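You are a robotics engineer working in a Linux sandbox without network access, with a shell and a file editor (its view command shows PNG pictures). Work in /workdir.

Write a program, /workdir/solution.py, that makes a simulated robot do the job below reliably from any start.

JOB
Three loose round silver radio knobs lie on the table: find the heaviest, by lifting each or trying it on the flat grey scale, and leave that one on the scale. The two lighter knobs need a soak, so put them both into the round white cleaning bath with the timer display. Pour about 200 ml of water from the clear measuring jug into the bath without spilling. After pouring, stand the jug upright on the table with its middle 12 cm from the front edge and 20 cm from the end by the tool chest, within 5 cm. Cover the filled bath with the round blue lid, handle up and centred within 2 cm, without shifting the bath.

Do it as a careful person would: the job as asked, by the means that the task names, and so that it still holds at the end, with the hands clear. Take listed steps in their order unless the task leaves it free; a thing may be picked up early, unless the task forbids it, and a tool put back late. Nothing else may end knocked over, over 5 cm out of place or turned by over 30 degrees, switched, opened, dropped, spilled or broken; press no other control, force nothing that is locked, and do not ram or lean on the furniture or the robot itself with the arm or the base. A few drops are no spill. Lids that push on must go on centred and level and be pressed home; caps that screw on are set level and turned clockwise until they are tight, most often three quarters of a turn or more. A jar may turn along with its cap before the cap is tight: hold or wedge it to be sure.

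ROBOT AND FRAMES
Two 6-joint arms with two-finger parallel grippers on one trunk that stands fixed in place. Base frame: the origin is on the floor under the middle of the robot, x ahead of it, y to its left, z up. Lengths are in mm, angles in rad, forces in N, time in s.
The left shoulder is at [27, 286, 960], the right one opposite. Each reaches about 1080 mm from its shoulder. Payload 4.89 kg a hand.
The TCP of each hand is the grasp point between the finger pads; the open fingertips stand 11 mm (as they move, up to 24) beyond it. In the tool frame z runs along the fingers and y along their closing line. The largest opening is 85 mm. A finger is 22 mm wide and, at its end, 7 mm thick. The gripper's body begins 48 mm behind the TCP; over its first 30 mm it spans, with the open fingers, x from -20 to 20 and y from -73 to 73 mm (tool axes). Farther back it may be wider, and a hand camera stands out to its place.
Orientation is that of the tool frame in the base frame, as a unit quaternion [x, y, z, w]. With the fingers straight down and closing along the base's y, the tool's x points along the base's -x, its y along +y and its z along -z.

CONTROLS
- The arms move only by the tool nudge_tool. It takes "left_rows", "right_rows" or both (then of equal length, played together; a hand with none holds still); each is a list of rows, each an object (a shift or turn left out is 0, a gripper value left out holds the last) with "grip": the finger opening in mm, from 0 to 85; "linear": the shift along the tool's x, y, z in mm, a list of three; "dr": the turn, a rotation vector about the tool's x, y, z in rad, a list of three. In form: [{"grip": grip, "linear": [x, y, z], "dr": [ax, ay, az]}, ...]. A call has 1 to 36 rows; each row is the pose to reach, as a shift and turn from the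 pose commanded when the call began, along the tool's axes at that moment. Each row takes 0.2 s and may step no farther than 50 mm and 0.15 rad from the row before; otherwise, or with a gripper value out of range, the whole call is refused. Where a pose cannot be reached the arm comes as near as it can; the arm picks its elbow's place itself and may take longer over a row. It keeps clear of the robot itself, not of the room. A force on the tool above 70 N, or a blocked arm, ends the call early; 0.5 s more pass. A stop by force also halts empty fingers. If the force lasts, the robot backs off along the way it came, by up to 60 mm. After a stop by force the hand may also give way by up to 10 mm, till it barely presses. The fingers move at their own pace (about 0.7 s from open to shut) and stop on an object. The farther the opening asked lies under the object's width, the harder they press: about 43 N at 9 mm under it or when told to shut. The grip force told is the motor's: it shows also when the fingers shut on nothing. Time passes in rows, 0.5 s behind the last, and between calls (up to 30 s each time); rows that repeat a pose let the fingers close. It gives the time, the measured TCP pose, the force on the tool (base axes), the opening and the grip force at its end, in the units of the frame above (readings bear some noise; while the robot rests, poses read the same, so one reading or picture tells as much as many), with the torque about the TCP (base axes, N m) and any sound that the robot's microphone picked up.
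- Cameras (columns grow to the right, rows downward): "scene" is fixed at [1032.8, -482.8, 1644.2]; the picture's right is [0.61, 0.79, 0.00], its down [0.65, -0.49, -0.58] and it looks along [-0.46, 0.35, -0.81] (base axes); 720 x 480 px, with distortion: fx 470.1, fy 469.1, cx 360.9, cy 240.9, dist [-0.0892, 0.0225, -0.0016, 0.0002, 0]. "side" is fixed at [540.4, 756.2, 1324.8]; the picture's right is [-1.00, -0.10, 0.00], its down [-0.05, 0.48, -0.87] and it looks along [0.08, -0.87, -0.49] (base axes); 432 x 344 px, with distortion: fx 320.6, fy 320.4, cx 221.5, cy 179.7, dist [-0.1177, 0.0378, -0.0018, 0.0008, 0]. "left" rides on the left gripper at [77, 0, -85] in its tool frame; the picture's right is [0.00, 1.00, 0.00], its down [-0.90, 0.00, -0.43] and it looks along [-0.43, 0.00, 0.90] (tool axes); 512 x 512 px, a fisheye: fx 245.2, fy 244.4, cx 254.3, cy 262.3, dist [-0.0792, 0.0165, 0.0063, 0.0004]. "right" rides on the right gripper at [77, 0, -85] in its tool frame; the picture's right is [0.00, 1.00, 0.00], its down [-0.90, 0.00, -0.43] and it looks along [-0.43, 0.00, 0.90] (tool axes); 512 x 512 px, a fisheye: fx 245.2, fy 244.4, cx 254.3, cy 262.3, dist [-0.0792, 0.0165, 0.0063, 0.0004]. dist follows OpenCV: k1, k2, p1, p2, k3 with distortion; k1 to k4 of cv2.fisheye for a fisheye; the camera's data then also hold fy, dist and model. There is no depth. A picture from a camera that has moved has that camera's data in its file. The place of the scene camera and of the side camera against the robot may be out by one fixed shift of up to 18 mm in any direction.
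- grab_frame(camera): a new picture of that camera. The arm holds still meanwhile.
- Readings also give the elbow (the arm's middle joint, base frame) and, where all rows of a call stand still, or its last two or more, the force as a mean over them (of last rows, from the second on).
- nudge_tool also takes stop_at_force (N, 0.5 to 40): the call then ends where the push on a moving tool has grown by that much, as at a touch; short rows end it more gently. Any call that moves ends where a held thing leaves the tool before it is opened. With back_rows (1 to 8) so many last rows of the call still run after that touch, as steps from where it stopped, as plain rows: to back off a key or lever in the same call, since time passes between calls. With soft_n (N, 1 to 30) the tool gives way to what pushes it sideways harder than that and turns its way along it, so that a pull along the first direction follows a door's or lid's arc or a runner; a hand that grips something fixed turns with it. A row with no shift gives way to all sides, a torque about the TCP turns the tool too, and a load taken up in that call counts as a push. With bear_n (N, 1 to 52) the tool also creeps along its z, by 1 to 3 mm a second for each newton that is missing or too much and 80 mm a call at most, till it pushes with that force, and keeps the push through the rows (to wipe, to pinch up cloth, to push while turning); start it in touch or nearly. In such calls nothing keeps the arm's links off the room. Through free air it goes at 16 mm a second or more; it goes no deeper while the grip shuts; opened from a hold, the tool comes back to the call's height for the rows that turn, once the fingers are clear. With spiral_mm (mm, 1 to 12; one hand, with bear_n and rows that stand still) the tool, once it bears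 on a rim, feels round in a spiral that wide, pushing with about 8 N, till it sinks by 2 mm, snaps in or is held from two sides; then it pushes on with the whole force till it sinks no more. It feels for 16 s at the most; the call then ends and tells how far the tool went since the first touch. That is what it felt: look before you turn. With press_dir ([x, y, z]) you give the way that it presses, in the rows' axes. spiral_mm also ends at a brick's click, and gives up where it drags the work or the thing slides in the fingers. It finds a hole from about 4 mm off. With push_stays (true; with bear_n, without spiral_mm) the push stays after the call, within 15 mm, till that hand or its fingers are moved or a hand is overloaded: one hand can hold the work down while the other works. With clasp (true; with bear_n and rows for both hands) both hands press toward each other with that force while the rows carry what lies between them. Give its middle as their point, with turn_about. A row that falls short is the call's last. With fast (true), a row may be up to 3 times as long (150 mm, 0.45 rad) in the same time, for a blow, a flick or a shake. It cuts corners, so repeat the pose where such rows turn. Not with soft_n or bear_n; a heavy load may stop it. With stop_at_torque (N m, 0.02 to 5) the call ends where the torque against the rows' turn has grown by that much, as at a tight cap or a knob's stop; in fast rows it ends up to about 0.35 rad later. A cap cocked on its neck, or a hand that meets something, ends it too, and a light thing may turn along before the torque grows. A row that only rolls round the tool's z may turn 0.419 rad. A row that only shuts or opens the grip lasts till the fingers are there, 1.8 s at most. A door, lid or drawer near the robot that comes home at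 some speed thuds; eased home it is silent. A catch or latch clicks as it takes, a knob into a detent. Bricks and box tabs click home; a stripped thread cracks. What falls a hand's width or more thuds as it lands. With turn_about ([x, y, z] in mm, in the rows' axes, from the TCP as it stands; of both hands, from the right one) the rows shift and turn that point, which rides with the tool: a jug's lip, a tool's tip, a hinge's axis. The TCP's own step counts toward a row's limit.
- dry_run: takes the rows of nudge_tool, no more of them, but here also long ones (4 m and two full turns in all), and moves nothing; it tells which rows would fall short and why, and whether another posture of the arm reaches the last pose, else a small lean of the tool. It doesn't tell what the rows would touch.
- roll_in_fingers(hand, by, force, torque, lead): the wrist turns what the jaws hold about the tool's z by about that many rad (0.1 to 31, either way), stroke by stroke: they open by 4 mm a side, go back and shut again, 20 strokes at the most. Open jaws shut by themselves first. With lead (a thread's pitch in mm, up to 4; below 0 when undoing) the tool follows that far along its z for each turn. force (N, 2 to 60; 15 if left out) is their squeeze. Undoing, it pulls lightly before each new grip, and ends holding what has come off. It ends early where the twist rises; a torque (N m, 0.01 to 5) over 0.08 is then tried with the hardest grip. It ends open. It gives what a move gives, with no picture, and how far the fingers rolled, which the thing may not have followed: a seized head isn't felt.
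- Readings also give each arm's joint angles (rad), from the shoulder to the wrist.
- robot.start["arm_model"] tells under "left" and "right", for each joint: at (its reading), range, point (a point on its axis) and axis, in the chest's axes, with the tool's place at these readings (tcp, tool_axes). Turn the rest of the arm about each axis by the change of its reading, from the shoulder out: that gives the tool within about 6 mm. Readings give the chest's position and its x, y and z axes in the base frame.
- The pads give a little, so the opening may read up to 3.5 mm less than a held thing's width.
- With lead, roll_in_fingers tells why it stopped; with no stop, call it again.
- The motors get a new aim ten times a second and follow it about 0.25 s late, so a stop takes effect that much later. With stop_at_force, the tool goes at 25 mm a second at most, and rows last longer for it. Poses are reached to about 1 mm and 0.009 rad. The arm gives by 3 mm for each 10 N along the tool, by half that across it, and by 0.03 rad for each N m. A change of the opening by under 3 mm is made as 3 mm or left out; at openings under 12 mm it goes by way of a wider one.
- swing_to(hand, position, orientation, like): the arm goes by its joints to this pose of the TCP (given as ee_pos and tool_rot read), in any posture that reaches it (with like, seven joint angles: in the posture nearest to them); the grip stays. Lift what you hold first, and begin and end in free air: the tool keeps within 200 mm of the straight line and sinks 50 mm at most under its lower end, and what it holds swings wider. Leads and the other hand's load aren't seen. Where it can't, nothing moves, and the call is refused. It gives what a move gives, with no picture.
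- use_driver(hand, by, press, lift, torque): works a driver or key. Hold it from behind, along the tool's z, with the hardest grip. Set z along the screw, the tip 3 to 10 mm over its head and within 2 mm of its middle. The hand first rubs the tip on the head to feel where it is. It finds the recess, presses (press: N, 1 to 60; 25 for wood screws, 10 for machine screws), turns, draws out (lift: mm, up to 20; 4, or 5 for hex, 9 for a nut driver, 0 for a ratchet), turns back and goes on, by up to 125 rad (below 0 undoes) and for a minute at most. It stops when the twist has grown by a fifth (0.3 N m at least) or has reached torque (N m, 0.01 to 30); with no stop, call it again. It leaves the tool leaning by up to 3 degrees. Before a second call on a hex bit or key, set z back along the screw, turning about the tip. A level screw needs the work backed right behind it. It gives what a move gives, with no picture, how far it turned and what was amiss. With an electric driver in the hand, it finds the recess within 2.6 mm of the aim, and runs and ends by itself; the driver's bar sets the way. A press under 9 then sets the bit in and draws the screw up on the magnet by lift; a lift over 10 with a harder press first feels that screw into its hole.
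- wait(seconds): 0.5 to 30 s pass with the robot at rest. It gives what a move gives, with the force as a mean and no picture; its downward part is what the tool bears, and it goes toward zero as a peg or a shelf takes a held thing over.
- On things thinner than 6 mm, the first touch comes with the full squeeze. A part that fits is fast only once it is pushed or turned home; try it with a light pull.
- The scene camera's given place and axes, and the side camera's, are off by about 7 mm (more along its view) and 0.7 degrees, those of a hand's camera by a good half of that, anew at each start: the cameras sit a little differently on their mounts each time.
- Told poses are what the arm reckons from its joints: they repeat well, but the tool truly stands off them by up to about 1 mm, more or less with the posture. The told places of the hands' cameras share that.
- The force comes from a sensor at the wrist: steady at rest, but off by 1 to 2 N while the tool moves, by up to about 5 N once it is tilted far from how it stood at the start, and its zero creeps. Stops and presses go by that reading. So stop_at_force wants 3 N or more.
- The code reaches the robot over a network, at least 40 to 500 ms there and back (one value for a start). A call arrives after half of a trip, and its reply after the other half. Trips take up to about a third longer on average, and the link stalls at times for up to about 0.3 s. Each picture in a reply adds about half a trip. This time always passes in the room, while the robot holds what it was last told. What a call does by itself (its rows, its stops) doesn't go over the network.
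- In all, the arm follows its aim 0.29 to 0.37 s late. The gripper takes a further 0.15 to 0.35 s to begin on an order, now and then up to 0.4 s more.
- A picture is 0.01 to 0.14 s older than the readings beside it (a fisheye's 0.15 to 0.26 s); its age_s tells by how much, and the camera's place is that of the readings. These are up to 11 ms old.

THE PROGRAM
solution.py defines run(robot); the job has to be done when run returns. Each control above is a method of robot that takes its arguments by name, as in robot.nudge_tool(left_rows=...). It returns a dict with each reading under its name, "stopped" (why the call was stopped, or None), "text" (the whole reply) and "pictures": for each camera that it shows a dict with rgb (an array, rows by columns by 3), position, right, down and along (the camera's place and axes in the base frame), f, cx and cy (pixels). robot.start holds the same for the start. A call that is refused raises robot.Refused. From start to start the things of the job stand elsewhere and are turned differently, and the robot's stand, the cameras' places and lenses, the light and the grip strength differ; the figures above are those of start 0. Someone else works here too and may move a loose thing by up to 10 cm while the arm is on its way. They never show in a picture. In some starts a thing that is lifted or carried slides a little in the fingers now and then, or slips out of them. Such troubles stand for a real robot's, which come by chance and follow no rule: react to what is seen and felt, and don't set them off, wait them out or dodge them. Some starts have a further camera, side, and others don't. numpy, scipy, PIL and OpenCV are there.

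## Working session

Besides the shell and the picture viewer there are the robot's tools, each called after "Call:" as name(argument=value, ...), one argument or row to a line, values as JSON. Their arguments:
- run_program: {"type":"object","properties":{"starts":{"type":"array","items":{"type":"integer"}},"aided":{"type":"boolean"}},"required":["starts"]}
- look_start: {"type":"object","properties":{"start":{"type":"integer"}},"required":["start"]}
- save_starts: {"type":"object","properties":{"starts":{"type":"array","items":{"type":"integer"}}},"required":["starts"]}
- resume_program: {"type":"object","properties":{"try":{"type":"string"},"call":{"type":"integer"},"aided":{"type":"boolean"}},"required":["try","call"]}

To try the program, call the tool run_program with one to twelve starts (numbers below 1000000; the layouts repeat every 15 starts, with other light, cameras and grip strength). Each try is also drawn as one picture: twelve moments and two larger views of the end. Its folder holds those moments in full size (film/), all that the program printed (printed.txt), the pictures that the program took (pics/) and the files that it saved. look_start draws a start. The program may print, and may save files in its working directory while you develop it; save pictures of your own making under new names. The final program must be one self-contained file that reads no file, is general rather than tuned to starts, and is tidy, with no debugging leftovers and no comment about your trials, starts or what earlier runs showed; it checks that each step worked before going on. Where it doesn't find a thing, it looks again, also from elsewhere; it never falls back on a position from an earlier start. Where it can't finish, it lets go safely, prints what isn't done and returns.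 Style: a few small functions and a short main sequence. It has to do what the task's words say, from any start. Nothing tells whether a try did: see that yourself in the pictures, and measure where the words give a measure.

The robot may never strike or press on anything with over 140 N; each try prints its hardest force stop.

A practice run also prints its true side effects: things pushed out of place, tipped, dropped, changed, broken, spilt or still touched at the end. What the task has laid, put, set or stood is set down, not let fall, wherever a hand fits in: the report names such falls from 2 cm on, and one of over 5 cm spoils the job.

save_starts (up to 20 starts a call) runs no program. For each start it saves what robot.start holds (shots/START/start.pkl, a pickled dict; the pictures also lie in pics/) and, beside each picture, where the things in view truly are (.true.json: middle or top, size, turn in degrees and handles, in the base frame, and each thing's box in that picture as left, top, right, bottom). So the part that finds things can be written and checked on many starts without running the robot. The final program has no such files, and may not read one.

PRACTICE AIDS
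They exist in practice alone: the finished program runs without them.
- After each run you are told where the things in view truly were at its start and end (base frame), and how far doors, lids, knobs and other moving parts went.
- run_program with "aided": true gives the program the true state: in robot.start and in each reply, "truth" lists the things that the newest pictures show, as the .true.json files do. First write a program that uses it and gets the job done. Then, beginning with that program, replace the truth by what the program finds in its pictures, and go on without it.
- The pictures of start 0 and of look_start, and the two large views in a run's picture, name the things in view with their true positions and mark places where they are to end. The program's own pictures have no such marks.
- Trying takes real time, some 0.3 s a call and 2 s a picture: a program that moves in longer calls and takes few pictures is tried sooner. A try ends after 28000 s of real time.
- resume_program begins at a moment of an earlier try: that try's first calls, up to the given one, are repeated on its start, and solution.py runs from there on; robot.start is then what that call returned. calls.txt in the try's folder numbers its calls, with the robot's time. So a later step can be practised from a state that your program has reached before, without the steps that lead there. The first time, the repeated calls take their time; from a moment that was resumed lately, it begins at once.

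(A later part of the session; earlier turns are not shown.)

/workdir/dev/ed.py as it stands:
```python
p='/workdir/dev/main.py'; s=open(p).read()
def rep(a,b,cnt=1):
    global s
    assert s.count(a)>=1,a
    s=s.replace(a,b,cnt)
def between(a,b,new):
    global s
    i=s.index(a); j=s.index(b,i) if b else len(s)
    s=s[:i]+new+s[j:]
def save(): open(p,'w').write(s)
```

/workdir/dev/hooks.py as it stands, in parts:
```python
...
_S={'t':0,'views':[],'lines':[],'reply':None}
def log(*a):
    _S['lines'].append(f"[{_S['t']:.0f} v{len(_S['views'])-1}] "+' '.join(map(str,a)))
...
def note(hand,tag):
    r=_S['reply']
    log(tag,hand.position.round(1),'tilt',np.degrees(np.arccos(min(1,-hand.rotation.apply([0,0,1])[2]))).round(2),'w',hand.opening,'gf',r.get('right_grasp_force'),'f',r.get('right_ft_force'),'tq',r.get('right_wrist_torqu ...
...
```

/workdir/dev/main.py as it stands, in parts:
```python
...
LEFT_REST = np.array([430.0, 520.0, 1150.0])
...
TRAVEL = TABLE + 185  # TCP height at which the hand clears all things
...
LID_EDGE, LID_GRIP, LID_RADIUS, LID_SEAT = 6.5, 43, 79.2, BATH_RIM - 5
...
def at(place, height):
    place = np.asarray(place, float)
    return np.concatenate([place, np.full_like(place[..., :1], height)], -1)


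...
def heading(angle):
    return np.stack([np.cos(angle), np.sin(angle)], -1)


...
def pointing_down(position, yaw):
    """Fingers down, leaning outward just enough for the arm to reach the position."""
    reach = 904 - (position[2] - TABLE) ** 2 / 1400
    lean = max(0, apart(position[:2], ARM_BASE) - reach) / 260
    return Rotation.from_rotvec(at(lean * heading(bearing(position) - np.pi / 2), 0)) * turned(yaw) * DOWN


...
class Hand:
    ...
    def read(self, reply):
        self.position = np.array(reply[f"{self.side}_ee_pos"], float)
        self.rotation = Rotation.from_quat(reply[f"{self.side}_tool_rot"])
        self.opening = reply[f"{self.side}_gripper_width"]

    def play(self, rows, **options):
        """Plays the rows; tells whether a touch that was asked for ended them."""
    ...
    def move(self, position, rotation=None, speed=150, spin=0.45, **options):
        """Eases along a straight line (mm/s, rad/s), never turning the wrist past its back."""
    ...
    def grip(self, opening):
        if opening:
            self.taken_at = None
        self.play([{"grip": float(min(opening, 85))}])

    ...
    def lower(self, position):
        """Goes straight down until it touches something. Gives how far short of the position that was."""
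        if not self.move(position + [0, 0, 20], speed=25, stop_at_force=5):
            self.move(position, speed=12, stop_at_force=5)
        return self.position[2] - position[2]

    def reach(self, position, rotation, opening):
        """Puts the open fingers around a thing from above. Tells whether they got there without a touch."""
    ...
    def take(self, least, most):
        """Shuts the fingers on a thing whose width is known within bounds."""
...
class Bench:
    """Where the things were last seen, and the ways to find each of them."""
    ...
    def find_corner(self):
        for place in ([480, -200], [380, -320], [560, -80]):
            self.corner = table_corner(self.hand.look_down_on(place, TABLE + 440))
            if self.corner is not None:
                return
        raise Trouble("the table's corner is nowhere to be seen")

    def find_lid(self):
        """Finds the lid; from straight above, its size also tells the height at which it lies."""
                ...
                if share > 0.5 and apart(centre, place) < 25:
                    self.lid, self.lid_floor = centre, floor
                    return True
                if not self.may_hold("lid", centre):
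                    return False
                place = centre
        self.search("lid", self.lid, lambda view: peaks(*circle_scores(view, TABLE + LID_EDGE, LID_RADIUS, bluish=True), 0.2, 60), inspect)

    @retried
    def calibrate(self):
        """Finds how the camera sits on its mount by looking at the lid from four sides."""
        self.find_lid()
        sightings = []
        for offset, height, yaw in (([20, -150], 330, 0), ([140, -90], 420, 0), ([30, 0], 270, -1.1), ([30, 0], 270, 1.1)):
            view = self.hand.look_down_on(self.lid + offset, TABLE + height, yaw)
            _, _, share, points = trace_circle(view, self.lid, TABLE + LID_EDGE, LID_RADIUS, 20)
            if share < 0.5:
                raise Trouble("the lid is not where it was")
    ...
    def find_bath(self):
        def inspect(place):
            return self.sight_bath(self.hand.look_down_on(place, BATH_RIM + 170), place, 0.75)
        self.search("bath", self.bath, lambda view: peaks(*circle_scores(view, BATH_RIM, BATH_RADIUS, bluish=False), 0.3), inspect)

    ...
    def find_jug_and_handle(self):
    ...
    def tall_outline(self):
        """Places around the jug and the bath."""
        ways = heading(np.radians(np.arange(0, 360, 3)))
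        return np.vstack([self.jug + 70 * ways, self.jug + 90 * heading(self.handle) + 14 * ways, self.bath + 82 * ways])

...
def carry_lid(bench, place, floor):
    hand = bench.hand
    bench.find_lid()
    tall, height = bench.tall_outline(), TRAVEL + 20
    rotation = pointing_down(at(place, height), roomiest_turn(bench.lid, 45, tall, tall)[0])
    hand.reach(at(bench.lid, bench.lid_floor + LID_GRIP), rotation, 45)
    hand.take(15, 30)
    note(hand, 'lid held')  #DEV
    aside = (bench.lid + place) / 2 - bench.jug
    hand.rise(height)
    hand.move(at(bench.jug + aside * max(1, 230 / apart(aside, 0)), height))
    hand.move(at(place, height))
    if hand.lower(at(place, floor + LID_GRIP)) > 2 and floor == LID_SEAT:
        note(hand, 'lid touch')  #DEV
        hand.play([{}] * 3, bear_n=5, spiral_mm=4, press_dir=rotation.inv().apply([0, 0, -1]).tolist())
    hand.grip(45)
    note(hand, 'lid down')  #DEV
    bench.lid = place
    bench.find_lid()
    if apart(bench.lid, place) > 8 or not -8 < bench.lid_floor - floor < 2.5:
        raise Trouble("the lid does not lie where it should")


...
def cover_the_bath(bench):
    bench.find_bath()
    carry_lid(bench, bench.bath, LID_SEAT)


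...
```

```bash
cd /workdir; ls dev; cat dev/x6.py; cat dev/off.py; grep -n mount runs/027_start10[2479]/log.txt runs/027_start11[01]/log.txt; tail -32 runs/027_start107/calls.txt | cut -c1-160
```

```text
build.sh
common.py
e.py
e1.py
e2.py
e3.py
e4.py
e5.py
ed.py
g.py
glyphs.pkl
hooks.py
jugdata.pkl
k2.py
k3.py
kin.py
kl.pkl
kl.py
kn.pkl
kn.py
ks.py
lib0.py
lump.py
m.png
m2.png
main.py
main_008.py
main_009.py
main_017.py
main_024.py
main_027.py
mont.py
odd.py
off.py
r.png
scene0.png
scene1.png
scene2.png
scene3.png
side.py
t.py
t1.py
t10.py
t11.py
t12.py
t13.py
t14.py
t15.py
t2.py
t3.py
t4.py
t5.py
t6.py
t7.py
t8.py
t9.py
u1.py
u2.py
v1.py
v2.py
v3.py
vis.py
x1.py
x2.py
x3.py
x4.py
x5.py
x6.py

def weigh_jug(bench):
    hand=bench.hand
    pick_jug(bench); back=hand.taken_at; print('seen',round(volume_below(bench.level)))
    grip,hold=jug_hold(bench); pan=bench.display+PAN_FROM_DISPLAY+[10,-10]; R=turned(-1.2)
    hand.move(at(pan+R.apply(grip)[:2],hand.position[2]),R*hold,speed=90,spin=0.4)
    hand.lower(at(pan,PAN-5)+R.apply(grip)); p,r=hand.position,hand.rotation; hand.grip(26); hand.rise(TRAVEL+30)
    for d in (0,-20): print('scale',read_display(hand.look_down_on(bench.display+[d,0],TRAVEL+110),bench.display))
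    hand.move(at(p[:2],TRAVEL+25),r); hand.grip(26); hand.lower(at(p[:2],PAN+107)); hand.take(1,9); hand.taken_at=back; hand.let_go()
def run(robot):
    Hand(robot, "left").move(LEFT_REST)
    hand=Hand(robot,'right'); bench=Bench(hand)
    bench.find_corner(); bench.calibrate(); bench.find_scale(); bench.find_bath(); bench.find_corner(); bench.find_jug()
    weigh_jug(bench); pour_the_water(bench); weigh_jug(bench)
import sys,pickle,glob; sys.path.insert(0,'/workdir/dev')
import main; from main import *
main.log=lambda *a:None
from common import truth,corner,logs,load; from lib0 import jug_of,bath_of; from mont import mont
np.set_printoptions(precision=2,suppress=True,linewidth=200)
def views(run,final=True):
    V=pickle.load(open(glob.glob(f'/workdir/runs/{run}/views.pkl')[0],'rb'))
    return [View(v[0],v[1],V[-1][2] if final else v[2]) for v in V]
def show(v,c,z,span,step):
    pl,col=v.plan(np.array(c,float),z,span,step); return np.nan_to_num(np.exp(col)-10,nan=0).clip(0,255).astype('u1')[:,:,::-1].copy()
def raw(v): return v.picture['rgb'][:,:,::-1].copy()
def fmt(c,s): return f'({c[0]:.1f},{c[1]:.1f}) {s:.2f}'
def best(pl,sc):
    i=np.unravel_index(sc.argmax(),sc.shape); return pl[i],sc[i]
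def tj(n): return jug_of([t for t in truth(n%15) if 'jug' in t['name']][0])
def tb(n): return bath_of([t for t in truth(n%15) if 'ultra' in t['name']][0])
def tc(n): return corner(n%15)[:2]
import re,ast
def notes(run,tags):
    out=[]
    for l in open(f'/workdir/runs/{run}/log.txt'):
        m=re.match(r'\[(\d+) v(\d+)\] (\w+) ',l)
        if m and m[3] in tags and ' tilt ' in l:
            t=ast.literal_eval(l[l.rindex('[(') :]) if '[(' in l else None
            out.append((m[3],int(m[2]),t and np.array(t[0][1]),t and t[0][2]))
    return out
def tviews(run):
    R=pickle.load(open(f'/workdir/runs/{run}/views.pkl','rb')); V=views(run)
    for v,r in zip(V,R): v.tcp=r[4]; v.rot=Rotation.from_quat(r[5]); v.t=r[3]
    return V
runs/027_start102/log.txt:3:[30 v6] mount [-0.3  0.5 -3.3] [ 0.19 -0.04  0.06] 0.5
runs/027_start104/log.txt:3:[29 v6] mount [2.3 0.3 6.1] [-0.36 -0.03 -0.21] 0.46
runs/027_start107/log.txt:3:[33 v6] mount [ 4.4 -3.3 -3.3] [-0.31  0.06  0.3 ] 0.51
runs/027_start109/log.txt:3:[27 v6] mount [ 2.3  3.9 -0.6] [-0.09  0.05 -0.09] 0.47
runs/027_start110/log.txt:3:[34 v6] mount [-1.7 -1.8  1.5] [ 0.09 -0.36  0.85] 0.47
runs/027_start111/log.txt:3:[30 v6] mount [ 0.6  0.4 -0.4] [-0.13 -0.2   0.16] 0.52
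254 677.4 s nudge_tool
255 679.4 s nudge_tool
256 682.9 s nudge_tool
257 684.9 s nudge_tool
258 685.4 s grab_frame
259 687.2 s nudge_tool
260 687.6 s grab_frame
261 693.5 s nudge_tool
262 693.9 s grab_frame
263 699.8 s nudge_tool
264 700.2 s grab_frame
265 704.4 s nudge_tool
266 706.0 s nudge_tool
267 712.3 s nudge_tool
268 715.3 s nudge_tool
269 717.6 s nudge_tool
270 720.4 s nudge_tool
271 723.2 s nudge_tool
272 726.1 s nudge_tool
273 728.6 s nudge_tool
274 731.6 s nudge_tool
275 749.3 s nudge_tool
276 751.4 s nudge_tool
277 753.0 s nudge_tool
278 758.8 s nudge_tool
279 760.6 s nudge_tool
280 761.0 s grab_frame
281 768.5 s nudge_tool
282 768.9 s grab_frame
283 776.2 s nudge_tool
284 776.7 s grab_frame
285 779.6 s nudge_tool
```

```bash
cd /workdir/dev; python3 - <<'E'
from ed import *
rep("""        self.opening = reply[f"{self.side}_gripper_width"]
""","""        self.opening = reply[f"{self.side}_gripper_width"]
        self.torque = np.array(reply[f"{self.side}_wrist_torque"], float)
""")
rep("""@retried
def carry_lid(""","""def lower_lid(hand, position, shifts):
    \"\"\"Where the lid's plug catches on a rim, the torque of a light press tells which way to shift it.\"\"\"
    free = hand.torque
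    while hand.lower(position) > 2 and shifts:
        note(hand, 'lid touch')  #DEV
        hand.move(at(position[:2], hand.position[2] - 2))
        note(hand, f'lid press {(hand.torque - free).round(2)}')  #DEV
        about_x, about_y, _ = hand.torque - free
        position = position + at(1.2 * heading(np.arctan2(-about_x, about_y)), 0)
        hand.move(hand.position + [0, 0, 8])
        shifts -= 1


@retried
def carry_lid(""")
between("""    if hand.lower(at(place, floor + LID_GRIP)) > 2""","""    hand.grip(45)
    note(hand, 'lid down')""","""    lower_lid(hand, at(place, floor + LID_GRIP), shifts=5 if floor == LID_SEAT else 0)
""")
save()
E
cat > x7.py <<'E'

def run(robot):
    Hand(robot, "left").move(LEFT_REST)
    hand=Hand(robot,'right'); bench=Bench(hand)
    bench.find_corner(); bench.calibrate(); bench.find_bath(); bench.find_jug_and_handle()
    cover_the_bath(bench)
    tall=bench.tall_outline(); c=bench.lid
    rotation = pointing_down(at(c, TRAVEL+20), 0)
    hand.reach(at(c, LID_SEAT + LID_GRIP), rotation, 45); hand.take(15,30)
    for k,(r,a) in enumerate([(1,0),(1,2),(1,4),(2,1),(2,3),(2,5),(3,0),(3,2),(4,4)]):
        hand.move(hand.position+[0,0,12])
        p=c+r*heading(a); hand.move(at(p,TRAVEL+20)); log('try',r,a,(r*heading(a)).round(1))
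        lower_lid(hand,at(p,LID_SEAT+LID_GRIP),5); log('result',(hand.position-at(c,898)).round(1))
    hand.grip(45); bench.find_lid()
E
cd ..; cat dev/main.py dev/x7.py dev/hooks.py > solution.py; python3 -c "import solution"
```

```text
(no output)
```

Call:
run_program(
  starts=[107,110],
  aided=true,
)

```text
start 107: the program ran to its end; ended at 584 s after 270 calls; force stops 0; side effects: none; picture: runs/028_start107/film.png
truly, at the start (base frame, mm): pulled tuning knob middle [676.0, 116.0, 749.0], turned 69.0 degrees; parts scale pan top [513.0, 270.0, 758.0], turned -90.0 degrees; pulled tone knob middle [653.0, 12.0, 749.0], turned 116.0 degrees; ultrasonic bath middle [902.0, -97.0, 800.0], turned -101.0 degrees; pulled tone knob middle [613.0, -104.0, 749.0], turned 142.0 degrees; water jug middle [477.0, -188.0, 812.0], turned 106.0 degrees; table end top [480.0, -130.0, 740.0], turned -90.0 degrees; bath lid middle [480.0, 70.0, 756.0], turned -90.0 degrees; sorting tray middle [678.0, 265.0, 750.0], turned -90.0 degrees; parts scale middle [495.0, 270.0, 749.0], turned -90.0 degrees; sponge middle [620.0, -220.0, 756.0]; parts scale tare button middle [409.0, 215.0, 759.0], slid to -0.0 (shut 0.0, open 2.0)
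truly, at the end (base frame, mm): pulled tuning knob middle [676.0, 116.0, 749.0], turned 69.0 degrees; parts scale pan top [513.0, 270.0, 758.0], turned -90.0 degrees; pulled tone knob middle [653.0, 12.0, 749.0], turned 116.0 degrees; ultrasonic bath middle [902.0, -97.0, 800.0], turned -101.0 degrees; pulled tone knob middle [613.0, -104.0, 749.0], turned 142.0 degrees; water jug middle [477.0, -188.0, 812.0], turned 106.0 degrees; table end top [480.0, -130.0, 740.0], turned -90.0 degrees; bath lid middle [913.0, -99.0, 871.0], turned -89.0 degrees; soldering station heat knob middle [1037.0, 22.0, 777.0], turned to 0.0 degrees (shut 0.0, open 270.0); bath start button middle [805.0, -113.0, 774.0], slid to -0.0 (shut 0.0, open 2.0); soldering station power button middle [1044.0, 74.0, 794.0], slid to -0.0 (shut 0.0, open 2.0); soldering iron middle [909.0, 166.0, 780.0], turned -10.0 degrees; tuner circuit board middle [780.0, 75.0, 749.0], turned -82.0 degrees; soldering station middle [1104.0, 40.0, 791.0], turned -90.0 degrees; soldering iron rest middle [890.0, 170.0, 766.0], turned -10.0 degrees; soldering iron lead middle [1093.0, 201.0, 745.0]
truly, parts that move: parts scale tare button slides from 0 (shut) to 2 (open) mm: -0 at the start, -0 to -0 on the way, -0 at the end; dial cord pulley turns from 0 (shut) to 360 (open) degrees: 0 at the start, 0 to 0 on the way, 0 at the end; bath start button slides from 0 (shut) to 2 (open) mm: -0 at the start, -0 to -0 on the way, -0 at the end; soldering station heat knob turns from 0 (shut) to 270 (open) degrees: 0 at the start, 0 to 0 on the way, 0 at the end; soldering station power button slides from 0 (shut) to 2 (open) mm: -0 at the start, -0 to -0 on the way, -0 at the end

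start 110: the program ran to its end; ended at 602 s after 309 calls; force stops 0; side effects: none; picture: runs/028_start110/film.png
truly, at the start (base frame, mm): pulled tuning knob middle [565.0, -50.0, 749.0], turned 148.0 degrees; parts scale pan top [463.0, 170.0, 758.0], turned -90.0 degrees; pulled tone knob middle [637.0, -169.0, 749.0], turned -155.0 degrees; ultrasonic bath middle [784.0, -308.0, 800.0], turned -153.0 degrees; pulled tone knob middle [523.0, -201.0, 749.0], turned -50.0 degrees; water jug middle [414.0, -340.0, 812.0], turned -169.0 degrees; table end top [430.0, -230.0, 740.0], turned -90.0 degrees; bath lid middle [430.0, -30.0, 756.0], turned -90.0 degrees; parts scale tare button middle [359.0, 115.0, 759.0], slid to -0.0 (shut 0.0, open 2.0); parts scale middle [445.0, 170.0, 749.0], turned -90.0 degrees; sponge middle [570.0, -320.0, 756.0]
truly, at the end (base frame, mm): pulled tuning knob middle [565.0, -50.0, 749.0], turned 148.0 degrees; parts scale pan top [463.0, 170.0, 758.0], turned -90.0 degrees; pulled tone knob middle [637.0, -169.0, 749.0], turned -155.0 degrees; ultrasonic bath middle [784.0, -308.0, 800.0], turned -152.0 degrees; pulled tone knob middle [523.0, -201.0, 749.0], turned -50.0 degrees; water jug middle [414.0, -340.0, 812.0], turned -169.0 degrees; table end top [430.0, -230.0, 740.0], turned -90.0 degrees; bath lid middle [787.0, -325.0, 875.0], turned -94.0 degrees; ultrasonic bath cord middle [1031.0, -343.0, 785.0]; bath start button middle [710.0, -242.0, 774.0], slid to -0.0 (shut 0.0, open 2.0); bench brush middle [1060.0, -377.0, 752.0], turned 0.0 degrees; soldering station heat knob middle [987.0, -78.0, 777.0], turned to 0.0 degrees (shut 0.0, open 270.0); sponge middle [570.0, -320.0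, 756.0]; soldering station power button middle [994.0, -26.0, 794.0], slid to -0.0 (shut 0.0, open 2.0); soldering station middle [1054.0, -60.0, 791.0], turned -90.0 degrees; ultrasonic bath plug middle [1238.0, -280.0, 870.0], turned -90.0 degrees
truly, parts that move: parts scale tare button slides from 0 (shut) to 2 (open) mm: -0 at the start, -0 to -0 on the way, -0 at the end; dial cord pulley turns from 0 (shut) to 360 (open) degrees: 0 at the start, 0 to 0 on the way, 0 at the end; bath start button slides from 0 (shut) to 2 (open) mm: -0 at the start, -0 to -0 on the way, -0 at the end; soldering station power button slides from 0 (shut) to 2 (open) mm: -0 at the start, -0 to -0 on the way, -0 at the end; soldering station heat knob turns from 0 (shut) to 270 (open) degrees: 0 at the start, 0 to 0 on the way, 0 at the end
carry_lid: the lid does not lie where it should; trying again
```

```bash
cd /workdir; for s in 107 110; do echo == $s; sed -n '/lid held/,$p' runs/028_start$s/log.txt | grep -v -E "STOP|lid touch" | sed -E 's/ tilt [0-9.]+ w [0-9.]+ gf [0-9.]+//; s/ tq .*//' | cut -c1-130 | head -48; done
```

```text
== 107
[158 v27] lid held [480.1  70.7 783.6] f [-0.1, 0.4, 0.1]
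[173 v27] lid press [ 0.23  0.01 -0.03] [914.  -98.  901.9] f [0.8, 0.4, 2.8]
[181 v27] lid down [914.3 -99.7 897.6] f [-0.2, 0.8, -0.1]
[190 v28] lid [914.1 -98. ] 855.6 0.94 0.51
[212 v28] try 1 0 [1. 0.]
[219 v28] lid press [0.24 0.03 0.05] [915.4 -98.  901.7] f [-1.0, -0.3, 3.0]
[227 v28] lid press [ 0.12  0.13 -0.03] [915.  -99.1 900.8] f [-3.6, -0.4, 1.2]
[234 v28] lid press [-0.05  0.12  0.03] [916.6 -99.8 900.9] f [-0.2, 1.1, 3.7]
[242 v28] lid press [-0.02  0.1   0.01] [917.1 -99.6 901.1] f [-0.6, 0.9, 3.7]
[250 v28] lid press [0.05 0.04 0.03] [918.3 -99.4 901.7] f [-0.9, 0.3, 3.2]
[257 v28] result [ 5.4 -2.5  3.7]
[260 v28] try 1 2 [-0.4  0.9]
[267 v28] lid press [0.11 0.07 0.  ] [913.5 -97.2 901.8] f [-0.2, 0.1, 2.7]
[275 v28] lid press [0.07 0.03 0.01] [914.3 -98.2 901.4] f [-0.2, 0.1, 2.6]
[283 v28] lid press [-0.02  0.03  0.01] [914.8 -99.  900.8] f [-0.6, 0.2, 3.3]
[291 v28] lid press [-0.07  0.01  0.  ] [915.7 -98.5 901.3] f [-0.6, 0.5, 3.1]
[299 v28] lid press [0.02 0.09 0.  ] [915.9 -97.  901.5] f [0.1, 0.4, 2.9]
[305 v28] result [3.5 0.4 3.4]
[308 v28] try 1 4 [-0.7 -0.8]
[315 v28] lid press [0.2  0.18 0.05] [913.4 -98.6 901. ] f [-0.1, -0.2, 2.9]
[323 v28] lid press [0.04 0.16 0.03] [914.1 -99.5 900.4] f [-0.3, 0.4, 3.1]
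[331 v28] lid press [-0.01  0.09  0.02] [915.5 -99.7 901.1] f [-0.6, 0.4, 2.7]
[339 v28] lid press [ 0.28  0.18 -0.02] [ 916.  -100.8  902.8] f [0.0, 0.7, 2.0]
[346 v28] lid press [0.24 0.13 0.06] [ 917.5 -100.7  903.3] f [-1.0, 1.2, 2.5]
[352 v28] result [ 3.6 -4.   5.2]
[355 v28] try 2 1 [1.1 1.7]
[362 v28] lid press [0.34 0.04 0.05] [915.5 -96.4 905.3] f [-1.2, 0.8, 1.9]
[369 v28] lid press [ 0.21 -0.03  0.04] [915.6 -97.8 904.8] f [-0.9, 0.7, 2.1]
[377 v28] lid press [0.13 0.04 0.04] [915.  -98.9 903.3] f [-0.8, -0.4, 1.1]
[384 v28] lid press [0.22 0.09 0.07] [915.8 -99.6 902.5] f [-0.8, -0.8, 2.7]
[392 v28] lid press [ 0.17  0.11 -0.02] [ 915.8 -101.4  901.9] f [0.1, 1.3, 2.5]
[398 v28] result [ 2.5 -3.1  4.3]
[401 v28] try 2 3 [-2.   0.3]
[408 v28] lid press [ 0.15 -0.01  0.02] [911.9 -98.  903.6] f [-0.3, 0.6, 1.3]
[415 v28] lid press [ 0.28 -0.03  0.07] [912.2 -98.7 903.2] f [-0.9, -0.3, 2.1]
[421 v28] result [-1.9 -2.6  1.1]
[424 v28] try 2 5 [ 0.6 -1.9]
[432 v28] lid press [0.06 0.05 0.02] [ 915.  -100.3  901.4] f [-0.4, -2.0, 2.3]
[439 v28] lid press [0.14 0.07 0.04] [ 915.8 -100.6  901.4] f [-0.7, 0.0, 2.9]
[447 v28] lid press [-0.17  0.02  0.  ] [ 915.9 -101.8  901.5] f [-0.9, 1.3, 3.3]
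[455 v28] lid press [-0.03  0.02  0.02] [ 916.2 -100.6  901.5] f [-1.0, 0.8, 2.8]
[463 v28] lid press [ 0.17 -0.03  0.05] [917.2 -99.6 901.8] f [-1.0, -0.2, 2.1]
[469 v28] result [ 2.6 -2.9  3.9]
[472 v28] try 3 0 [3. 0.]
[479 v28] lid press [ 0.16 -0.05  0.01] [917.1 -98.  902.7] f [-0.4, 0.7, 1.6]
[486 v28] lid press [ 0.17 -0.16  0.01] [916.9 -99.5 901.6] f [-1.5, 0.5, 1.9]
[494 v28] lid press [-0.04 -0.04  0.  ] [916.2 -99.7 901.8] f [-0.6, 0.9, 3.4]
[502 v28] lid press [ 0.01 -0.02  0.01] [914.8 -99.5 901.6] f [-0.4, 0.6, 2.5]
== 110
[104 v18] lid held [430.3 -30.5 783.4] f [-0.1, 0.4, 0.5]
[119 v18] lid press [-0.12  0.1  -0.02] [ 789.6 -320.5  901.7] f [0.6, 0.5, 1.8]
[126 v18] lid press [-0.18 -0.07  0.07] [ 789.8 -319.4  900.6] f [0.4, 0.1, 3.2]
[134 v18] lid press [-0.4  -0.05  0.  ] [ 789.6 -318.3  898.6] f [-0.4, 1.1, 4.8]
[142 v18] lid down [ 789.4 -317.2  897.8] f [0.0, 0.1, 0.2]
[147 v19] lid [ 790.1 -317.1] 858.0 0.86 0.58
[147 v19] PRINT carry_lid: the lid does not lie where it should; trying again
[152 v20] lid [ 789.7 -317.2] 857.7 0.85 0.55
[170 v20] lid held [ 789.6 -317.8  900.4] f [0.1, 0.0, 0.6]
[181 v20] lid down [ 789.4 -320.4  898.3] f [-0.5, 0.7, -0.1]
[188 v21] lid [ 789.1 -321.5] 855.3 0.81 0.46
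[206 v21] try 1 0 [1. 0.]
[212 v21] lid press [-0.1  -0.09  0.  ] [ 790.5 -321.5  902.1] f [-0.5, 1.0, 3.4]
[220 v21] lid press [-0.03 -0.17  0.  ] [ 789.7 -320.1  901.6] f [-0.1, 3.2, 3.5]
[227 v21] lid press [-0.19 -0.17  0.01] [ 787.9 -320.5  901.4] f [-0.6, 1.0, 3.0]
[234 v21] lid press [ 0.16 -0.11  0.03] [ 787.4 -319.9  901.3] f [-0.7, 0.3, 4.5]
[242 v21] lid press [ 0.02 -0.01  0.02] [ 786.6 -320.2  901.6] f [-0.2, 0.5, 4.3]
[248 v21] result [-2.5  0.7  3.5]
[250 v21] try 1 2 [-0.4  0.9]
[257 v21] lid press [ 0.31 -0.05  0.04] [ 789.  -321.1  903.2] f [-0.1, 1.3, 3.3]
[264 v21] lid press [ 0.24 -0.05  0.06] [ 789.  -322.5  903.4] f [-0.8, 0.5, 2.8]
[271 v21] lid press [ 0.13 -0.03  0.03] [ 787.8 -323.3  902.4] f [-0.3, 0.8, 1.9]
[277 v21] lid press [0.3  0.04 0.05] [ 788.4 -324.   905.4] f [-0.2, 0.1, 3.1]
[284 v21] lid press [0.26 0.02 0.04] [ 788.1 -325.6  905.3] f [-0.3, 0.0, 3.3]
[289 v21] result [-1.3 -5.2  7.3]
[292 v21] try 1 4 [-0.7 -0.8]
[298 v21] lid press [ 0.29 -0.01 -0.04] [ 788.1 -322.3  905.4] f [0.5, 0.1, 3.2]
[305 v21] lid press [0.29 0.03 0.06] [ 788.8 -323.8  905.1] f [-0.8, -0.1, 3.1]
[312 v21] lid press [0.31 0.03 0.04] [ 788.8 -325.   904.9] f [-0.6, -0.4, 3.0]
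[319 v21] lid press [0.17 0.01 0.01] [ 788.8 -325.8  903.8] f [-0.2, 0.4, 0.9]
[326 v21] lid press [ 0.34 -0.04  0.02] [ 788.6 -327.   903.3] f [-0.7, -0.7, 2.8]
[331 v21] result [-0.2 -6.4  5.1]
[334 v21] try 2 1 [1.1 1.7]
[340 v21] lid press [ 0.29 -0.03  0.03] [ 790.9 -320.   901.7] f [-0.1, 0.4, 2.0]
[347 v21] lid press [ 0.29 -0.13  0.01] [ 789.7 -321.   901.5] f [-0.2, 1.5, 3.2]
[355 v21] lid press [0.09 0.02 0.03] [ 789.9 -322.1  901.3] f [-0.4, 0.5, 3.9]
[362 v21] lid press [ 0.01 -0.03  0.04] [ 790.2 -323.   901.5] f [-0.5, 0.8, 4.0]
[369 v21] lid press [0.05 0.   0.04] [ 788.7 -323.7  901.5] f [-0.9, 0.4, 4.3]
[375 v21] result [-0.7 -3.   3.5]
[378 v21] try 2 3 [-2.   0.3]
[385 v21] lid press [-0.03  0.18  0.04] [ 787.8 -321.5  901.5] f [3.2, 0.0, 3.3]
[392 v21] lid press [-0.02  0.18  0.04] [ 788.4 -320.7  901.3] f [-0.1, 0.4, 4.0]
[400 v21] lid press [0.02 0.13 0.03] [ 789.5 -320.9  901.2] f [-0.3, 0.4, 3.7]
[407 v21] lid press [ 0.04 -0.02  0.05] [ 790.9 -320.9  900.8] f [-1.2, 0.3, 3.3]
[414 v21] lid press [-0.07  0.09  0.01] [ 790.5 -322.6  900.8] f [-0.9, 0.6, 4.1]
[420 v21] result [2.4 0.4 3.3]
[423 v21] try 2 5 [ 0.6 -1.9]
[429 v21] lid press [ 0.25 -0.05  0.02] [ 789.4 -323.3  905.2] f [-0.4, -0.2, 1.8]
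```

```bash
cd /workdir/dev; cp main_027.py main.py
cat > x7.py <<'E'

def tru(robot):
    t=robot.grab_frame(camera='scene')['truth']; t=t['things'] if isinstance(t,dict) else t
    return [(u['centre'],u['yaw'],u['tilt']) for u in t if u['name'] in ('ultrasonic bath','bath lid')]
def run(robot):
    Hand(robot, "left").move(LEFT_REST)
    hand=Hand(robot,'right'); bench=Bench(hand)
    bench.find_corner(); bench.calibrate(); bench.find_bath(); bench.find_jug_and_handle()
    cover_the_bath(bench); log('T',tru(robot))
    c=bench.lid
    rotation = pointing_down(at(c, TRAVEL+20), 0)
    hand.reach(at(c, LID_SEAT + LID_GRIP), rotation, 45); hand.take(15,30)
    for k,(r,a) in enumerate([(1.5,0),(1.5,2),(1.5,4),(2,1)]):
      for n,sp in ((5,4),(3,3),(2,3)):
        hand.move(hand.position+[0,0,12])
        p=c+r*heading(a); hand.move(at(p,TRAVEL),rotation)
        d=hand.lower(at(p,LID_SEAT+LID_GRIP)); t0=_S['t']
        if d>2: hand.play([{}] * 3, bear_n=n, spiral_mm=sp, press_dir=rotation.inv().apply([0, 0, -1]).tolist())
        log('T',n,sp,r,a,round(d,1),round(_S['t']-t0),(hand.position-at(c,898)).round(1),tru(robot))
        if hand.position[2]<900: c=hand.position[:2].copy()
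        hand.grip(40); hand.move(at(hand.position[:2],hand.position[2]),rotation); hand.take(15,30)
    hand.grip(45); bench.find_lid()
E
cd ..; cat dev/main.py dev/x7.py dev/hooks.py > solution.py; python3 -c "import solution"
```

```text
(no output)
```

Call:
run_program(
  starts=[107,110],
  aided=true,
)

```text
start 107: the program ran to its end; ended at 483 s after 188 calls; force stops 0; side effects: none; picture: runs/029_start107/film.png
truly, at the start (base frame, mm): pulled tuning knob middle [676.0, 116.0, 749.0], turned 69.0 degrees; parts scale pan top [513.0, 270.0, 758.0], turned -90.0 degrees; pulled tone knob middle [653.0, 12.0, 749.0], turned 116.0 degrees; ultrasonic bath middle [902.0, -97.0, 800.0], turned -101.0 degrees; pulled tone knob middle [613.0, -104.0, 749.0], turned 142.0 degrees; water jug middle [477.0, -188.0, 812.0], turned 106.0 degrees; table end top [480.0, -130.0, 740.0], turned -90.0 degrees; bath lid middle [480.0, 70.0, 756.0], turned -90.0 degrees; sorting tray middle [678.0, 265.0, 750.0], turned -90.0 degrees; parts scale middle [495.0, 270.0, 749.0], turned -90.0 degrees; sponge middle [620.0, -220.0, 756.0]; parts scale tare button middle [409.0, 215.0, 759.0], slid to -0.0 (shut 0.0, open 2.0)
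truly, at the end (base frame, mm): pulled tuning knob middle [676.0, 116.0, 749.0], turned 69.0 degrees; parts scale pan top [513.0, 270.0, 758.0], turned -90.0 degrees; pulled tone knob middle [653.0, 12.0, 749.0], turned 116.0 degrees; ultrasonic bath middle [900.0, -100.0, 800.0], turned -105.0 degrees; pulled tone knob middle [613.0, -104.0, 749.0], turned 142.0 degrees; water jug middle [477.0, -188.0, 812.0], turned 106.0 degrees; table end top [480.0, -130.0, 740.0], turned -90.0 degrees; bath lid middle [913.0, -102.0, 871.0], turned -81.0 degrees; bath start button middle [801.0, -109.0, 774.0], slid to -0.0 (shut 0.0, open 2.0); soldering station heat knob middle [1037.0, 22.0, 777.0], turned to 0.0 degrees (shut 0.0, open 270.0); soldering station power button middle [1044.0, 74.0, 794.0], slid to -0.0 (shut 0.0, open 2.0); tuner circuit board middle [780.0, 75.0, 749.0], turned -82.0 degrees; soldering iron middle [909.0, 166.0, 780.0], turned -10.0 degrees; soldering station middle [1104.0, 40.0, 791.0], turned -90.0 degrees; soldering iron rest middle [890.0, 170.0, 766.0], turned -10.0 degrees; soldering iron lead middle [1093.0, 201.0, 745.0]
truly, parts that move: parts scale tare button slides from 0 (shut) to 2 (open) mm: -0 at the start, -0 to -0 on the way, -0 at the end; dial cord pulley turns from 0 (shut) to 360 (open) degrees: 0 at the start, 0 to 0 on the way, 0 at the end; bath start button slides from 0 (shut) to 2 (open) mm: -0 at the start, -0 to -0 on the way, -0 at the end; soldering station heat knob turns from 0 (shut) to 270 (open) degrees: 0 at the start, 0 to 0 on the way, 0 at the end; soldering station power button slides from 0 (shut) to 2 (open) mm: -0 at the start, -0 to -0 on the way, -0 at the end

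start 110: the program ran to its end; ended at 456 s after 182 calls; force stops 0; side effects: none; picture: runs/029_start110/film.png
truly, at the start (base frame, mm): pulled tuning knob middle [565.0, -50.0, 749.0], turned 148.0 degrees; parts scale pan top [463.0, 170.0, 758.0], turned -90.0 degrees; pulled tone knob middle [637.0, -169.0, 749.0], turned -155.0 degrees; ultrasonic bath middle [784.0, -308.0, 800.0], turned -153.0 degrees; pulled tone knob middle [523.0, -201.0, 749.0], turned -50.0 degrees; water jug middle [414.0, -340.0, 812.0], turned -169.0 degrees; table end top [430.0, -230.0, 740.0], turned -90.0 degrees; bath lid middle [430.0, -30.0, 756.0], turned -90.0 degrees; parts scale tare button middle [359.0, 115.0, 759.0], slid to -0.0 (shut 0.0, open 2.0); parts scale middle [445.0, 170.0, 749.0], turned -90.0 degrees; sponge middle [570.0, -320.0, 756.0]
truly, at the end (base frame, mm): pulled tuning knob middle [565.0, -50.0, 749.0], turned 148.0 degrees; parts scale pan top [463.0, 170.0, 758.0], turned -90.0 degrees; pulled tone knob middle [637.0, -169.0, 749.0], turned -155.0 degrees; ultrasonic bath middle [789.0, -306.0, 800.0], turned -154.0 degrees; pulled tone knob middle [523.0, -201.0, 749.0], turned -50.0 degrees; water jug middle [414.0, -340.0, 812.0], turned -169.0 degrees; table end top [430.0, -230.0, 740.0], turned -90.0 degrees; bath lid middle [793.0, -317.0, 871.0], turned -81.0 degrees; ultrasonic bath cord middle [1033.0, -343.0, 781.0]; bath start button middle [717.0, -238.0, 774.0], slid to -0.0 (shut 0.0, open 2.0); bench brush middle [1060.0, -377.0, 752.0], turned 0.0 degrees; soldering station heat knob middle [987.0, -78.0, 777.0], turned to 0.0 degrees (shut 0.0, open 270.0); soldering station power button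 middle [994.0, -26.0, 794.0], slid to -0.0 (shut 0.0, open 2.0); soldering station middle [1054.0, -60.0, 791.0], turned -90.0 degrees; sponge middle [570.0, -320.0, 756.0]; ultrasonic bath plug middle [1238.0, -280.0, 870.0], turned -90.0 degrees
truly, parts that move: parts scale tare button slides from 0 (shut) to 2 (open) mm: -0 at the start, -0 to -0 on the way, -0 at the end; dial cord pulley turns from 0 (shut) to 360 (open) degrees: 0 at the start, 0 to 0 on the way, 0 at the end; bath start button slides from 0 (shut) to 2 (open) mm: -0 at the start, -0 to -0 on the way, -0 at the end; soldering station power button slides from 0 (shut) to 2 (open) mm: -0 at the start, -0 to -0 on the way, -0 at the end; soldering station heat knob turns from 0 (shut) to 270 (open) degrees: 0 at the start, 0 to 0 on the way, 0 at the end
carry_lid: the fingers shut to 0 mm; trying again
```

```bash
cd /workdir; for s in 107 110; do echo == $s; grep -E "\] T " runs/029_start$s/log.txt | cut -c1-170; done
```

```text
== 107
[198 v28] T [([900.0, -96.0, 800.0], -102.0, 0), ([912.0, -100.0, 871.0], -90.0, 0)]
[226 v28] T 5 4 1.5 0 0.0 0 [ 1.4 -0.1  0. ] [([900.0, -96.0, 800.0], -102.0, 0), ([914.0, -98.0, 871.0], -90.0, 0)]
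[249 v28] T 3 3 1.5 0 3.6 11 [-0.9 -1.8  0.2] [([901.0, -97.0, 800.0], -102.0, 0), ([913.0, -100.0, 871.0], -88.0, 0)]
[263 v28] T 2 3 1.5 0 0.5 0 [1.5 0.2 0.5] [([901.0, -97.0, 800.0], -102.0, 0), ([914.0, -100.0, 871.0], -88.0, 0)]
[276 v28] T 5 4 1.5 2 0.5 0 [-1.3  1.4  0.5] [([901.0, -97.0, 800.0], -102.0, 0), ([913.0, -99.0, 872.0], -87.0, 0)]
[297 v28] T 3 3 1.5 2 5.0 9 [ 1.7 -0.7  0.3] [([901.0, -97.0, 800.0], -102.0, 0), ([914.0, -99.0, 871.0], -85.0, 0)]
[328 v28] T 2 3 1.5 2 2.4 17 [-1.4  1.5  3.2] [([901.0, -97.0, 800.0], -103.0, 0), ([913.0, -98.0, 874.0], -87.0, 2)]
[358 v28] T 5 4 1.5 4 2.7 18 [-1.3  0.2  2.4] [([902.0, -96.0, 800.0], -104.0, 0), ([913.0, -99.0, 871.0], -86.0, 0)]
[382 v28] T 3 3 1.5 4 2.9 10 [-0.7 -1.4 -0.5] [([902.0, -97.0, 800.0], -104.0, 0), ([913.0, -100.0, 871.0], -84.0, 0)]
[405 v28] T 2 3 1.5 4 3.8 10 [-0.6  0.9 -0.1] [([902.0, -97.0, 800.0], -104.0, 0), ([912.0, -99.0, 871.0], -85.0, 0)]
[429 v28] T 5 4 2 1 4.7 11 [-1.  -1.6  0.2] [([901.0, -99.0, 800.0], -105.0, 0), ([911.0, -101.0, 871.0], -84.0, 0)]
[453 v28] T 3 3 2 1 4.7 11 [ 0.  -2.5  0.2] [([900.0, -100.0, 800.0], -105.0, 0), ([911.0, -104.0, 871.0], -81.0, 0)]
[466 v28] T 2 3 2 1 0.7 0 [1.1 1.3 0.7] [([900.0, -100.0, 800.0], -105.0, 0), ([912.0, -102.0, 871.0], -81.0, 0)]
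== 110
[167 v21] T [([786.0, -306.0, 800.0], -153.0, 0), ([792.0, -317.0, 871.0], -88.0, 0)]
[198 v21] T 5 4 1.5 0 4.7 10 [-0.8 -1.2  0.6] [([787.0, -308.0, 800.0], -154.0, 0), ([792.0, -319.0, 871.0], -87.0, 0)]
[210 v21] T 3 3 1.5 0 1.2 0 [1.8 0.4 1.2] [([787.0, -308.0, 800.0], -154.0, 0), ([793.0, -319.0, 871.0], -87.0, 0)]
[239 v21] T 2 3 1.5 0 3.9 17 [ 0.1 -0.2  0.2] [([789.0, -310.0, 800.0], -154.0, 0), ([793.0, -320.0, 871.0], -86.0, 0)]
[268 v21] T 5 4 1.5 2 4.7 17 [-3.8  1.9 -0.1] [([785.0, -308.0, 800.0], -153.0, 0), ([789.0, -318.0, 871.0], -87.0, 0)]
[281 v21] T 3 3 1.5 2 -0.3 0 [-0.2  1.1 -0.3] [([785.0, -307.0, 800.0], -153.0, 0), ([790.0, -316.0, 872.0], -86.0, 0)]
[303 v21] T 2 3 1.5 2 4.1 10 [ 0.7 -0.5  0.2] [([785.0, -305.0, 800.0], -152.0, 0), ([790.0, -317.0, 872.0], -83.0, 0)]
[333 v21] T 5 4 1.5 4 4.7 18 [ 2.7 -2.6  0. ] [([788.0, -307.0, 800.0], -153.0, 0), ([793.0, -319.0, 871.0], -83.0, 0)]
[363 v21] T 3 3 1.5 4 2.2 17 [ 0.8  1.2 -0.7] [([788.0, -307.0, 800.0], -153.0, 0), ([795.0, -318.0, 872.0], -84.0, 1)]
[376 v21] T 2 3 1.5 4 0.2 0 [-1.8 -0.4  0.2] [([788.0, -308.0, 800.0], -153.0, 0), ([792.0, -319.0, 873.0], -84.0, 1)]
[405 v21] T 5 4 2 1 3.1 18 [ 2.  -0.1  0. ] [([789.0, -307.0, 800.0], -153.0, 0), ([794.0, -319.0, 871.0], -84.0, 0)]
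[418 v21] T 3 3 2 1 0.1 0 [1.1 1.5 0.1] [([789.0, -307.0, 800.0], -153.0, 0), ([795.0, -317.0, 872.0], -84.0, 0)]
[444 v21] T 2 3 2 1 4.7 14 [-2.6  0.5  0.9] [([789.0, -306.0, 800.0], -154.0, 0), ([793.0, -317.0, 872.0], -81.0, 0)]
```

```bash
cd /workdir; sed -i 's/bear_n=5, spiral_mm=4/bear_n=3, spiral_mm=3/' dev/main.py; for s in 106 101 105; do echo == $s; sed -n '/done make_room/,/done stand/p' runs/027_start$s/log.txt | grep -v handle | cut -c1-170; done
```

```text
== 106
[454 v49] done make_room_for_the_jug
[460 v50] jug [ 426.3 -229.9] 50.2 0.97 356
[466 v51] bath [ 942.8 -187. ] 68.2 1.0
[472 v52] jug [ 426.5 -229.8] 50.0 0.99 355
[491 v56] jug at grip [-0.1 -0.7] 0.66 True
[497 v57] slide [22, 20, 24, 25, 20, 20, 25, 26, 22, 25, 34, 37, 44, 63]
[497 v57] watch 54 [ 462.3 -187.5  991.6] tilt 3.49 w 3.2 gf 39.9 f [0.3, -0.8, -4.4] tq [0.27, -0.08, 0.02] []
[497 v57] PRINT pour: the jug has slid 54 mm in the fingers; trying again
[505 v57] STOP stopped in row 21 (right hand): the force on the tool changed by as much as was asked; the [462.0, -186.9, 901.4] [0.0, -1.1, -3.6]
[517 v58] bath [ 942.9 -187.2] 68.1 1.0
[524 v59] jug [ 427.6 -231.1] 50.3 1.0 358
[542 v63] jug at grip [ 0.  -0.3] 0.64 True
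[548 v64] slide [55, 51, 19, 9, 3, -3, -8, -12, -19, -25, -26, -23, -18, -12]
[548 v64] watch 0 [ 460.8 -187.6  991.3] tilt 3.2 w 3.2 gf 40.1 f [0.4, -1.0, -4.3] tq [0.3, -0.07, 0.0] []
[555 v65] slide [33, 30, 21, 20, 20, 15, 10, 5, 0, -6, -5, 0, 5, 6]
[555 v65] watch 0 [ 857.  -215.6 1008.4] tilt 3.08 w 3.2 gf 39.9 f [0.2, -0.9, -4.9] tq [0.12, -0.23, 0.01] []
[555 v65] bath [ 943.1 -187.6] 68.1 0.93
[578 v65] final 67.8 keep 156 [1032.7 -140.6  984. ] tilt 64.62 w 3.2 gf 39.4 f [7.3, -0.6, -1.3] tq [0.16, 0.79, 0.11] []
[601 v65] STOP stopped in row 8 (right hand): the force on the tool changed by as much as was asked; the  [535.8, -135.8, 848.0] [0.6, -0.9, -1.0]
[601 v65] stood [ 535.8 -135.8  848. ] tilt 3.69 w 3.2 gf 39.3 f [0.6, -0.9, -1.0] tq [0.12, 0.03, 0.0] []
[610 v66] jug [ 492.7 -168.7] 25.0 0.97 162
[610 v66] PRINT 195 ml poured
[610 v66] done pour_the_water
[612 v67] jug [ 492.6 -168.9] 25.2 0.96 163
[612 v67] done stand_the_jug
== 101
[368 v47] done make_room_for_the_jug
[374 v48] jug [ 410.7 -241. ] 53.1 0.98 380
[378 v49] bath [ 815.7 -247.2] 68.3 1.0
[382 v50] jug [ 410.6 -241. ] 53.1 0.95 380
[398 v54] jug at grip [0.7 0.2] 0.66 True
[403 v55] slide [14, 13, 13, 15, 23, 37, 42, 34, 18, 9, 12, 15, 15, 16]
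[403 v55] watch 24 [ 378.4 -284.9  991.6] tilt 2.98 w 3.2 gf 26.4 f [0.5, 0.2, -5.4] tq [-0.29, 0.28, 0.0] []
[403 v55] PRINT pour: the jug has slid 24 mm in the fingers; trying again
[411 v55] STOP stopped in row 26 (right hand): the force on the tool changed by as much as was asked; the [379.1, -285.6, 871.3] [-0.1, 0.3, -5.0]
[420 v56] bath [ 815.6 -247.1] 68.1 1.0
[425 v57] jug [ 411.9 -239.9] 53.2 0.96 381
[441 v61] jug at grip [ 0.5 -0.1] 0.63 True
[446 v62] slide [43, 41, 21, 5, 4, 6, 8, 7, 10, 16, 21, 20, 16, 12]
[446 v62] watch 2 [ 379.6 -283.5  991.8] tilt 2.73 w 3.2 gf 27.0 f [-0.2, -0.6, -5.8] tq [-0.15, 0.12, -0.01] []
[453 v63] slide [44, 50, 45, 19, 8, 11, 15, 16, 16, 13, 11, 16, 21, 22]
[453 v63] watch 4 [ 724.4 -245.4 1011.3] tilt 3.19 w 3.2 gf 26.7 f [1.2, -0.8, -5.1] tq [0.16, -0.1, 0.01] []
[453 v63] bath [ 815.2 -247.3] 68.1 1.0
[475 v63] final 66.4 keep 180 [ 912.3 -267.1  984.7] tilt 63.5 w 3.2 gf 27.4 f [-3.0, -0.1, -3.4] tq [-0.14, -0.16, -0.08] []
[497 v63] STOP stopped in row 9 (right hand): the force on the tool changed by as much as was asked; the  [485.9, -201.9, 850.1] [0.9, 0.5, -1.4]
[497 v63] stood [ 485.9 -201.9  850.1] tilt 3.69 w 3.2 gf 26.7 f [0.9, 0.5, -1.4] tq [-0.12, 0.05, 0.01] []
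[505 v64] jug [ 447.5 -175. ] 26.8 0.96 175
[506 v65] jug [ 448.5 -175.4] 26.8 0.97 175
[506 v65] PRINT 205 ml poured
[506 v65] done pour_the_water
[508 v66] jug [ 448.3 -175.5] 26.8 0.97 175
[508 v66] done stand_the_jug
== 105
[402 v48] done make_room_for_the_jug
[409 v49] jug [ 469.5 -264.5] 46.8 0.97 330
[415 v50] bath [ 893.2 -152.7] 68.2 1.0
[421 v51] jug [ 468.7 -264.4] 46.7 0.98 329
[438 v55] jug at grip [1.4 0. ] 0.65 True
[444 v56] slide [38, 29, 12, 5, 1, -2, -2, 2, 4, 6, 3, 1, 1, -2]
[444 v56] watch 0 [ 440.2 -311.8  992.3] tilt 2.88 w 3.2 gf 26.2 f [-0.6, 0.5, -4.9] tq [-0.27, 0.04, 0.0] []
[452 v57] slide [45, 48, 40, 17, 16, 21, 21, 18, 15, 11, 10, 7, 5, 7]
[452 v57] watch 6 [ 801.9 -157.9 1010.9] tilt 3.01 w 3.2 gf 25.9 f [-0.5, 0.4, -4.6] tq [0.05, -0.29, 0.01] []
[452 v57] bath [ 893.6 -152.9] 68.0 0.9
[475 v57] final 69.5 keep 130 [ 987.  -165.6  986.2] tilt 66.19 w 3.2 gf 25.5 f [-1.5, -0.3, -4.8] tq [-0.07, -0.28, 0.0] []
[498 v57] STOP stopped in row 10 (right hand): the force on the tool changed by as much as was asked; the [534.7, -200.9, 846.9] [0.2, 0.0, -1.1]
[498 v57] stood [ 534.7 -200.9  846.9] tilt 3.39 w 3.2 gf 25.8 f [0.2, 0.0, -1.1] tq [0.07, -0.04, 0.02] []
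[507 v58] jug [ 492.2 -169.8] 22.8 0.95 145
[507 v58] PRINT 185 ml poured
[512 v59] bath [ 893.2 -152.6] 68.2 0.99
[518 v60] jug [ 492.3 -170. ] 22.6 0.98 143
[536 v64] jug at grip [-0.3  1.1] 0.61 True
[542 v65] slide [21, 22, 21, 20, 23, 18, 11, 0, -4, -9, -17, -19, -17, -14]
[542 v65] watch 14 [ 536.  -202.2  991.7] tilt 2.92 w 3.5 gf 26.0 f [-1.0, 0.1, -2.6] tq [-0.11, -0.28, -0.01] []
[547 v66] slide [55, 59, 47, 18, 7, 6, 4, 2, 4, 6, 8, 12, 13, 13]
[547 v66] watch 4 [ 803.  -157.3 1021.8] tilt 3.47 w 3.5 gf 26.0 f [0.0, 0.3, -2.9] tq [0.01, -0.14, 0.0] []
[547 v66] bath [ 893.4 -152.4] 68.1 0.98
[570 v66] final 69.5 keep 130 [ 989.2 -164.7  984.8] tilt 66.41 w 3.2 gf 26.3 f [-1.9, -0.8, -3.8] tq [-0.07, -0.19, 0.04] []
[594 v66] STOP stopped in row 10 (right hand): the force on the tool changed by as much as was asked; the [534.6, -201.6, 847.1] [-0.5, 0.6, -1.0]
[594 v66] stood [ 534.6 -201.6  847.1] tilt 3.59 w 3.2 gf 25.6 f [-0.5, 0.6, -1.0] tq [-0.05, -0.09, 0.03] []
[602 v67] jug [ 491.8 -170.4] 21.7 0.99 136
[602 v67] PRINT 194 ml poured
[602 v67] done pour_the_water
[604 v68] jug [ 491.7 -170.5] 21.7 0.95 137
[604 v68] done stand_the_jug
```

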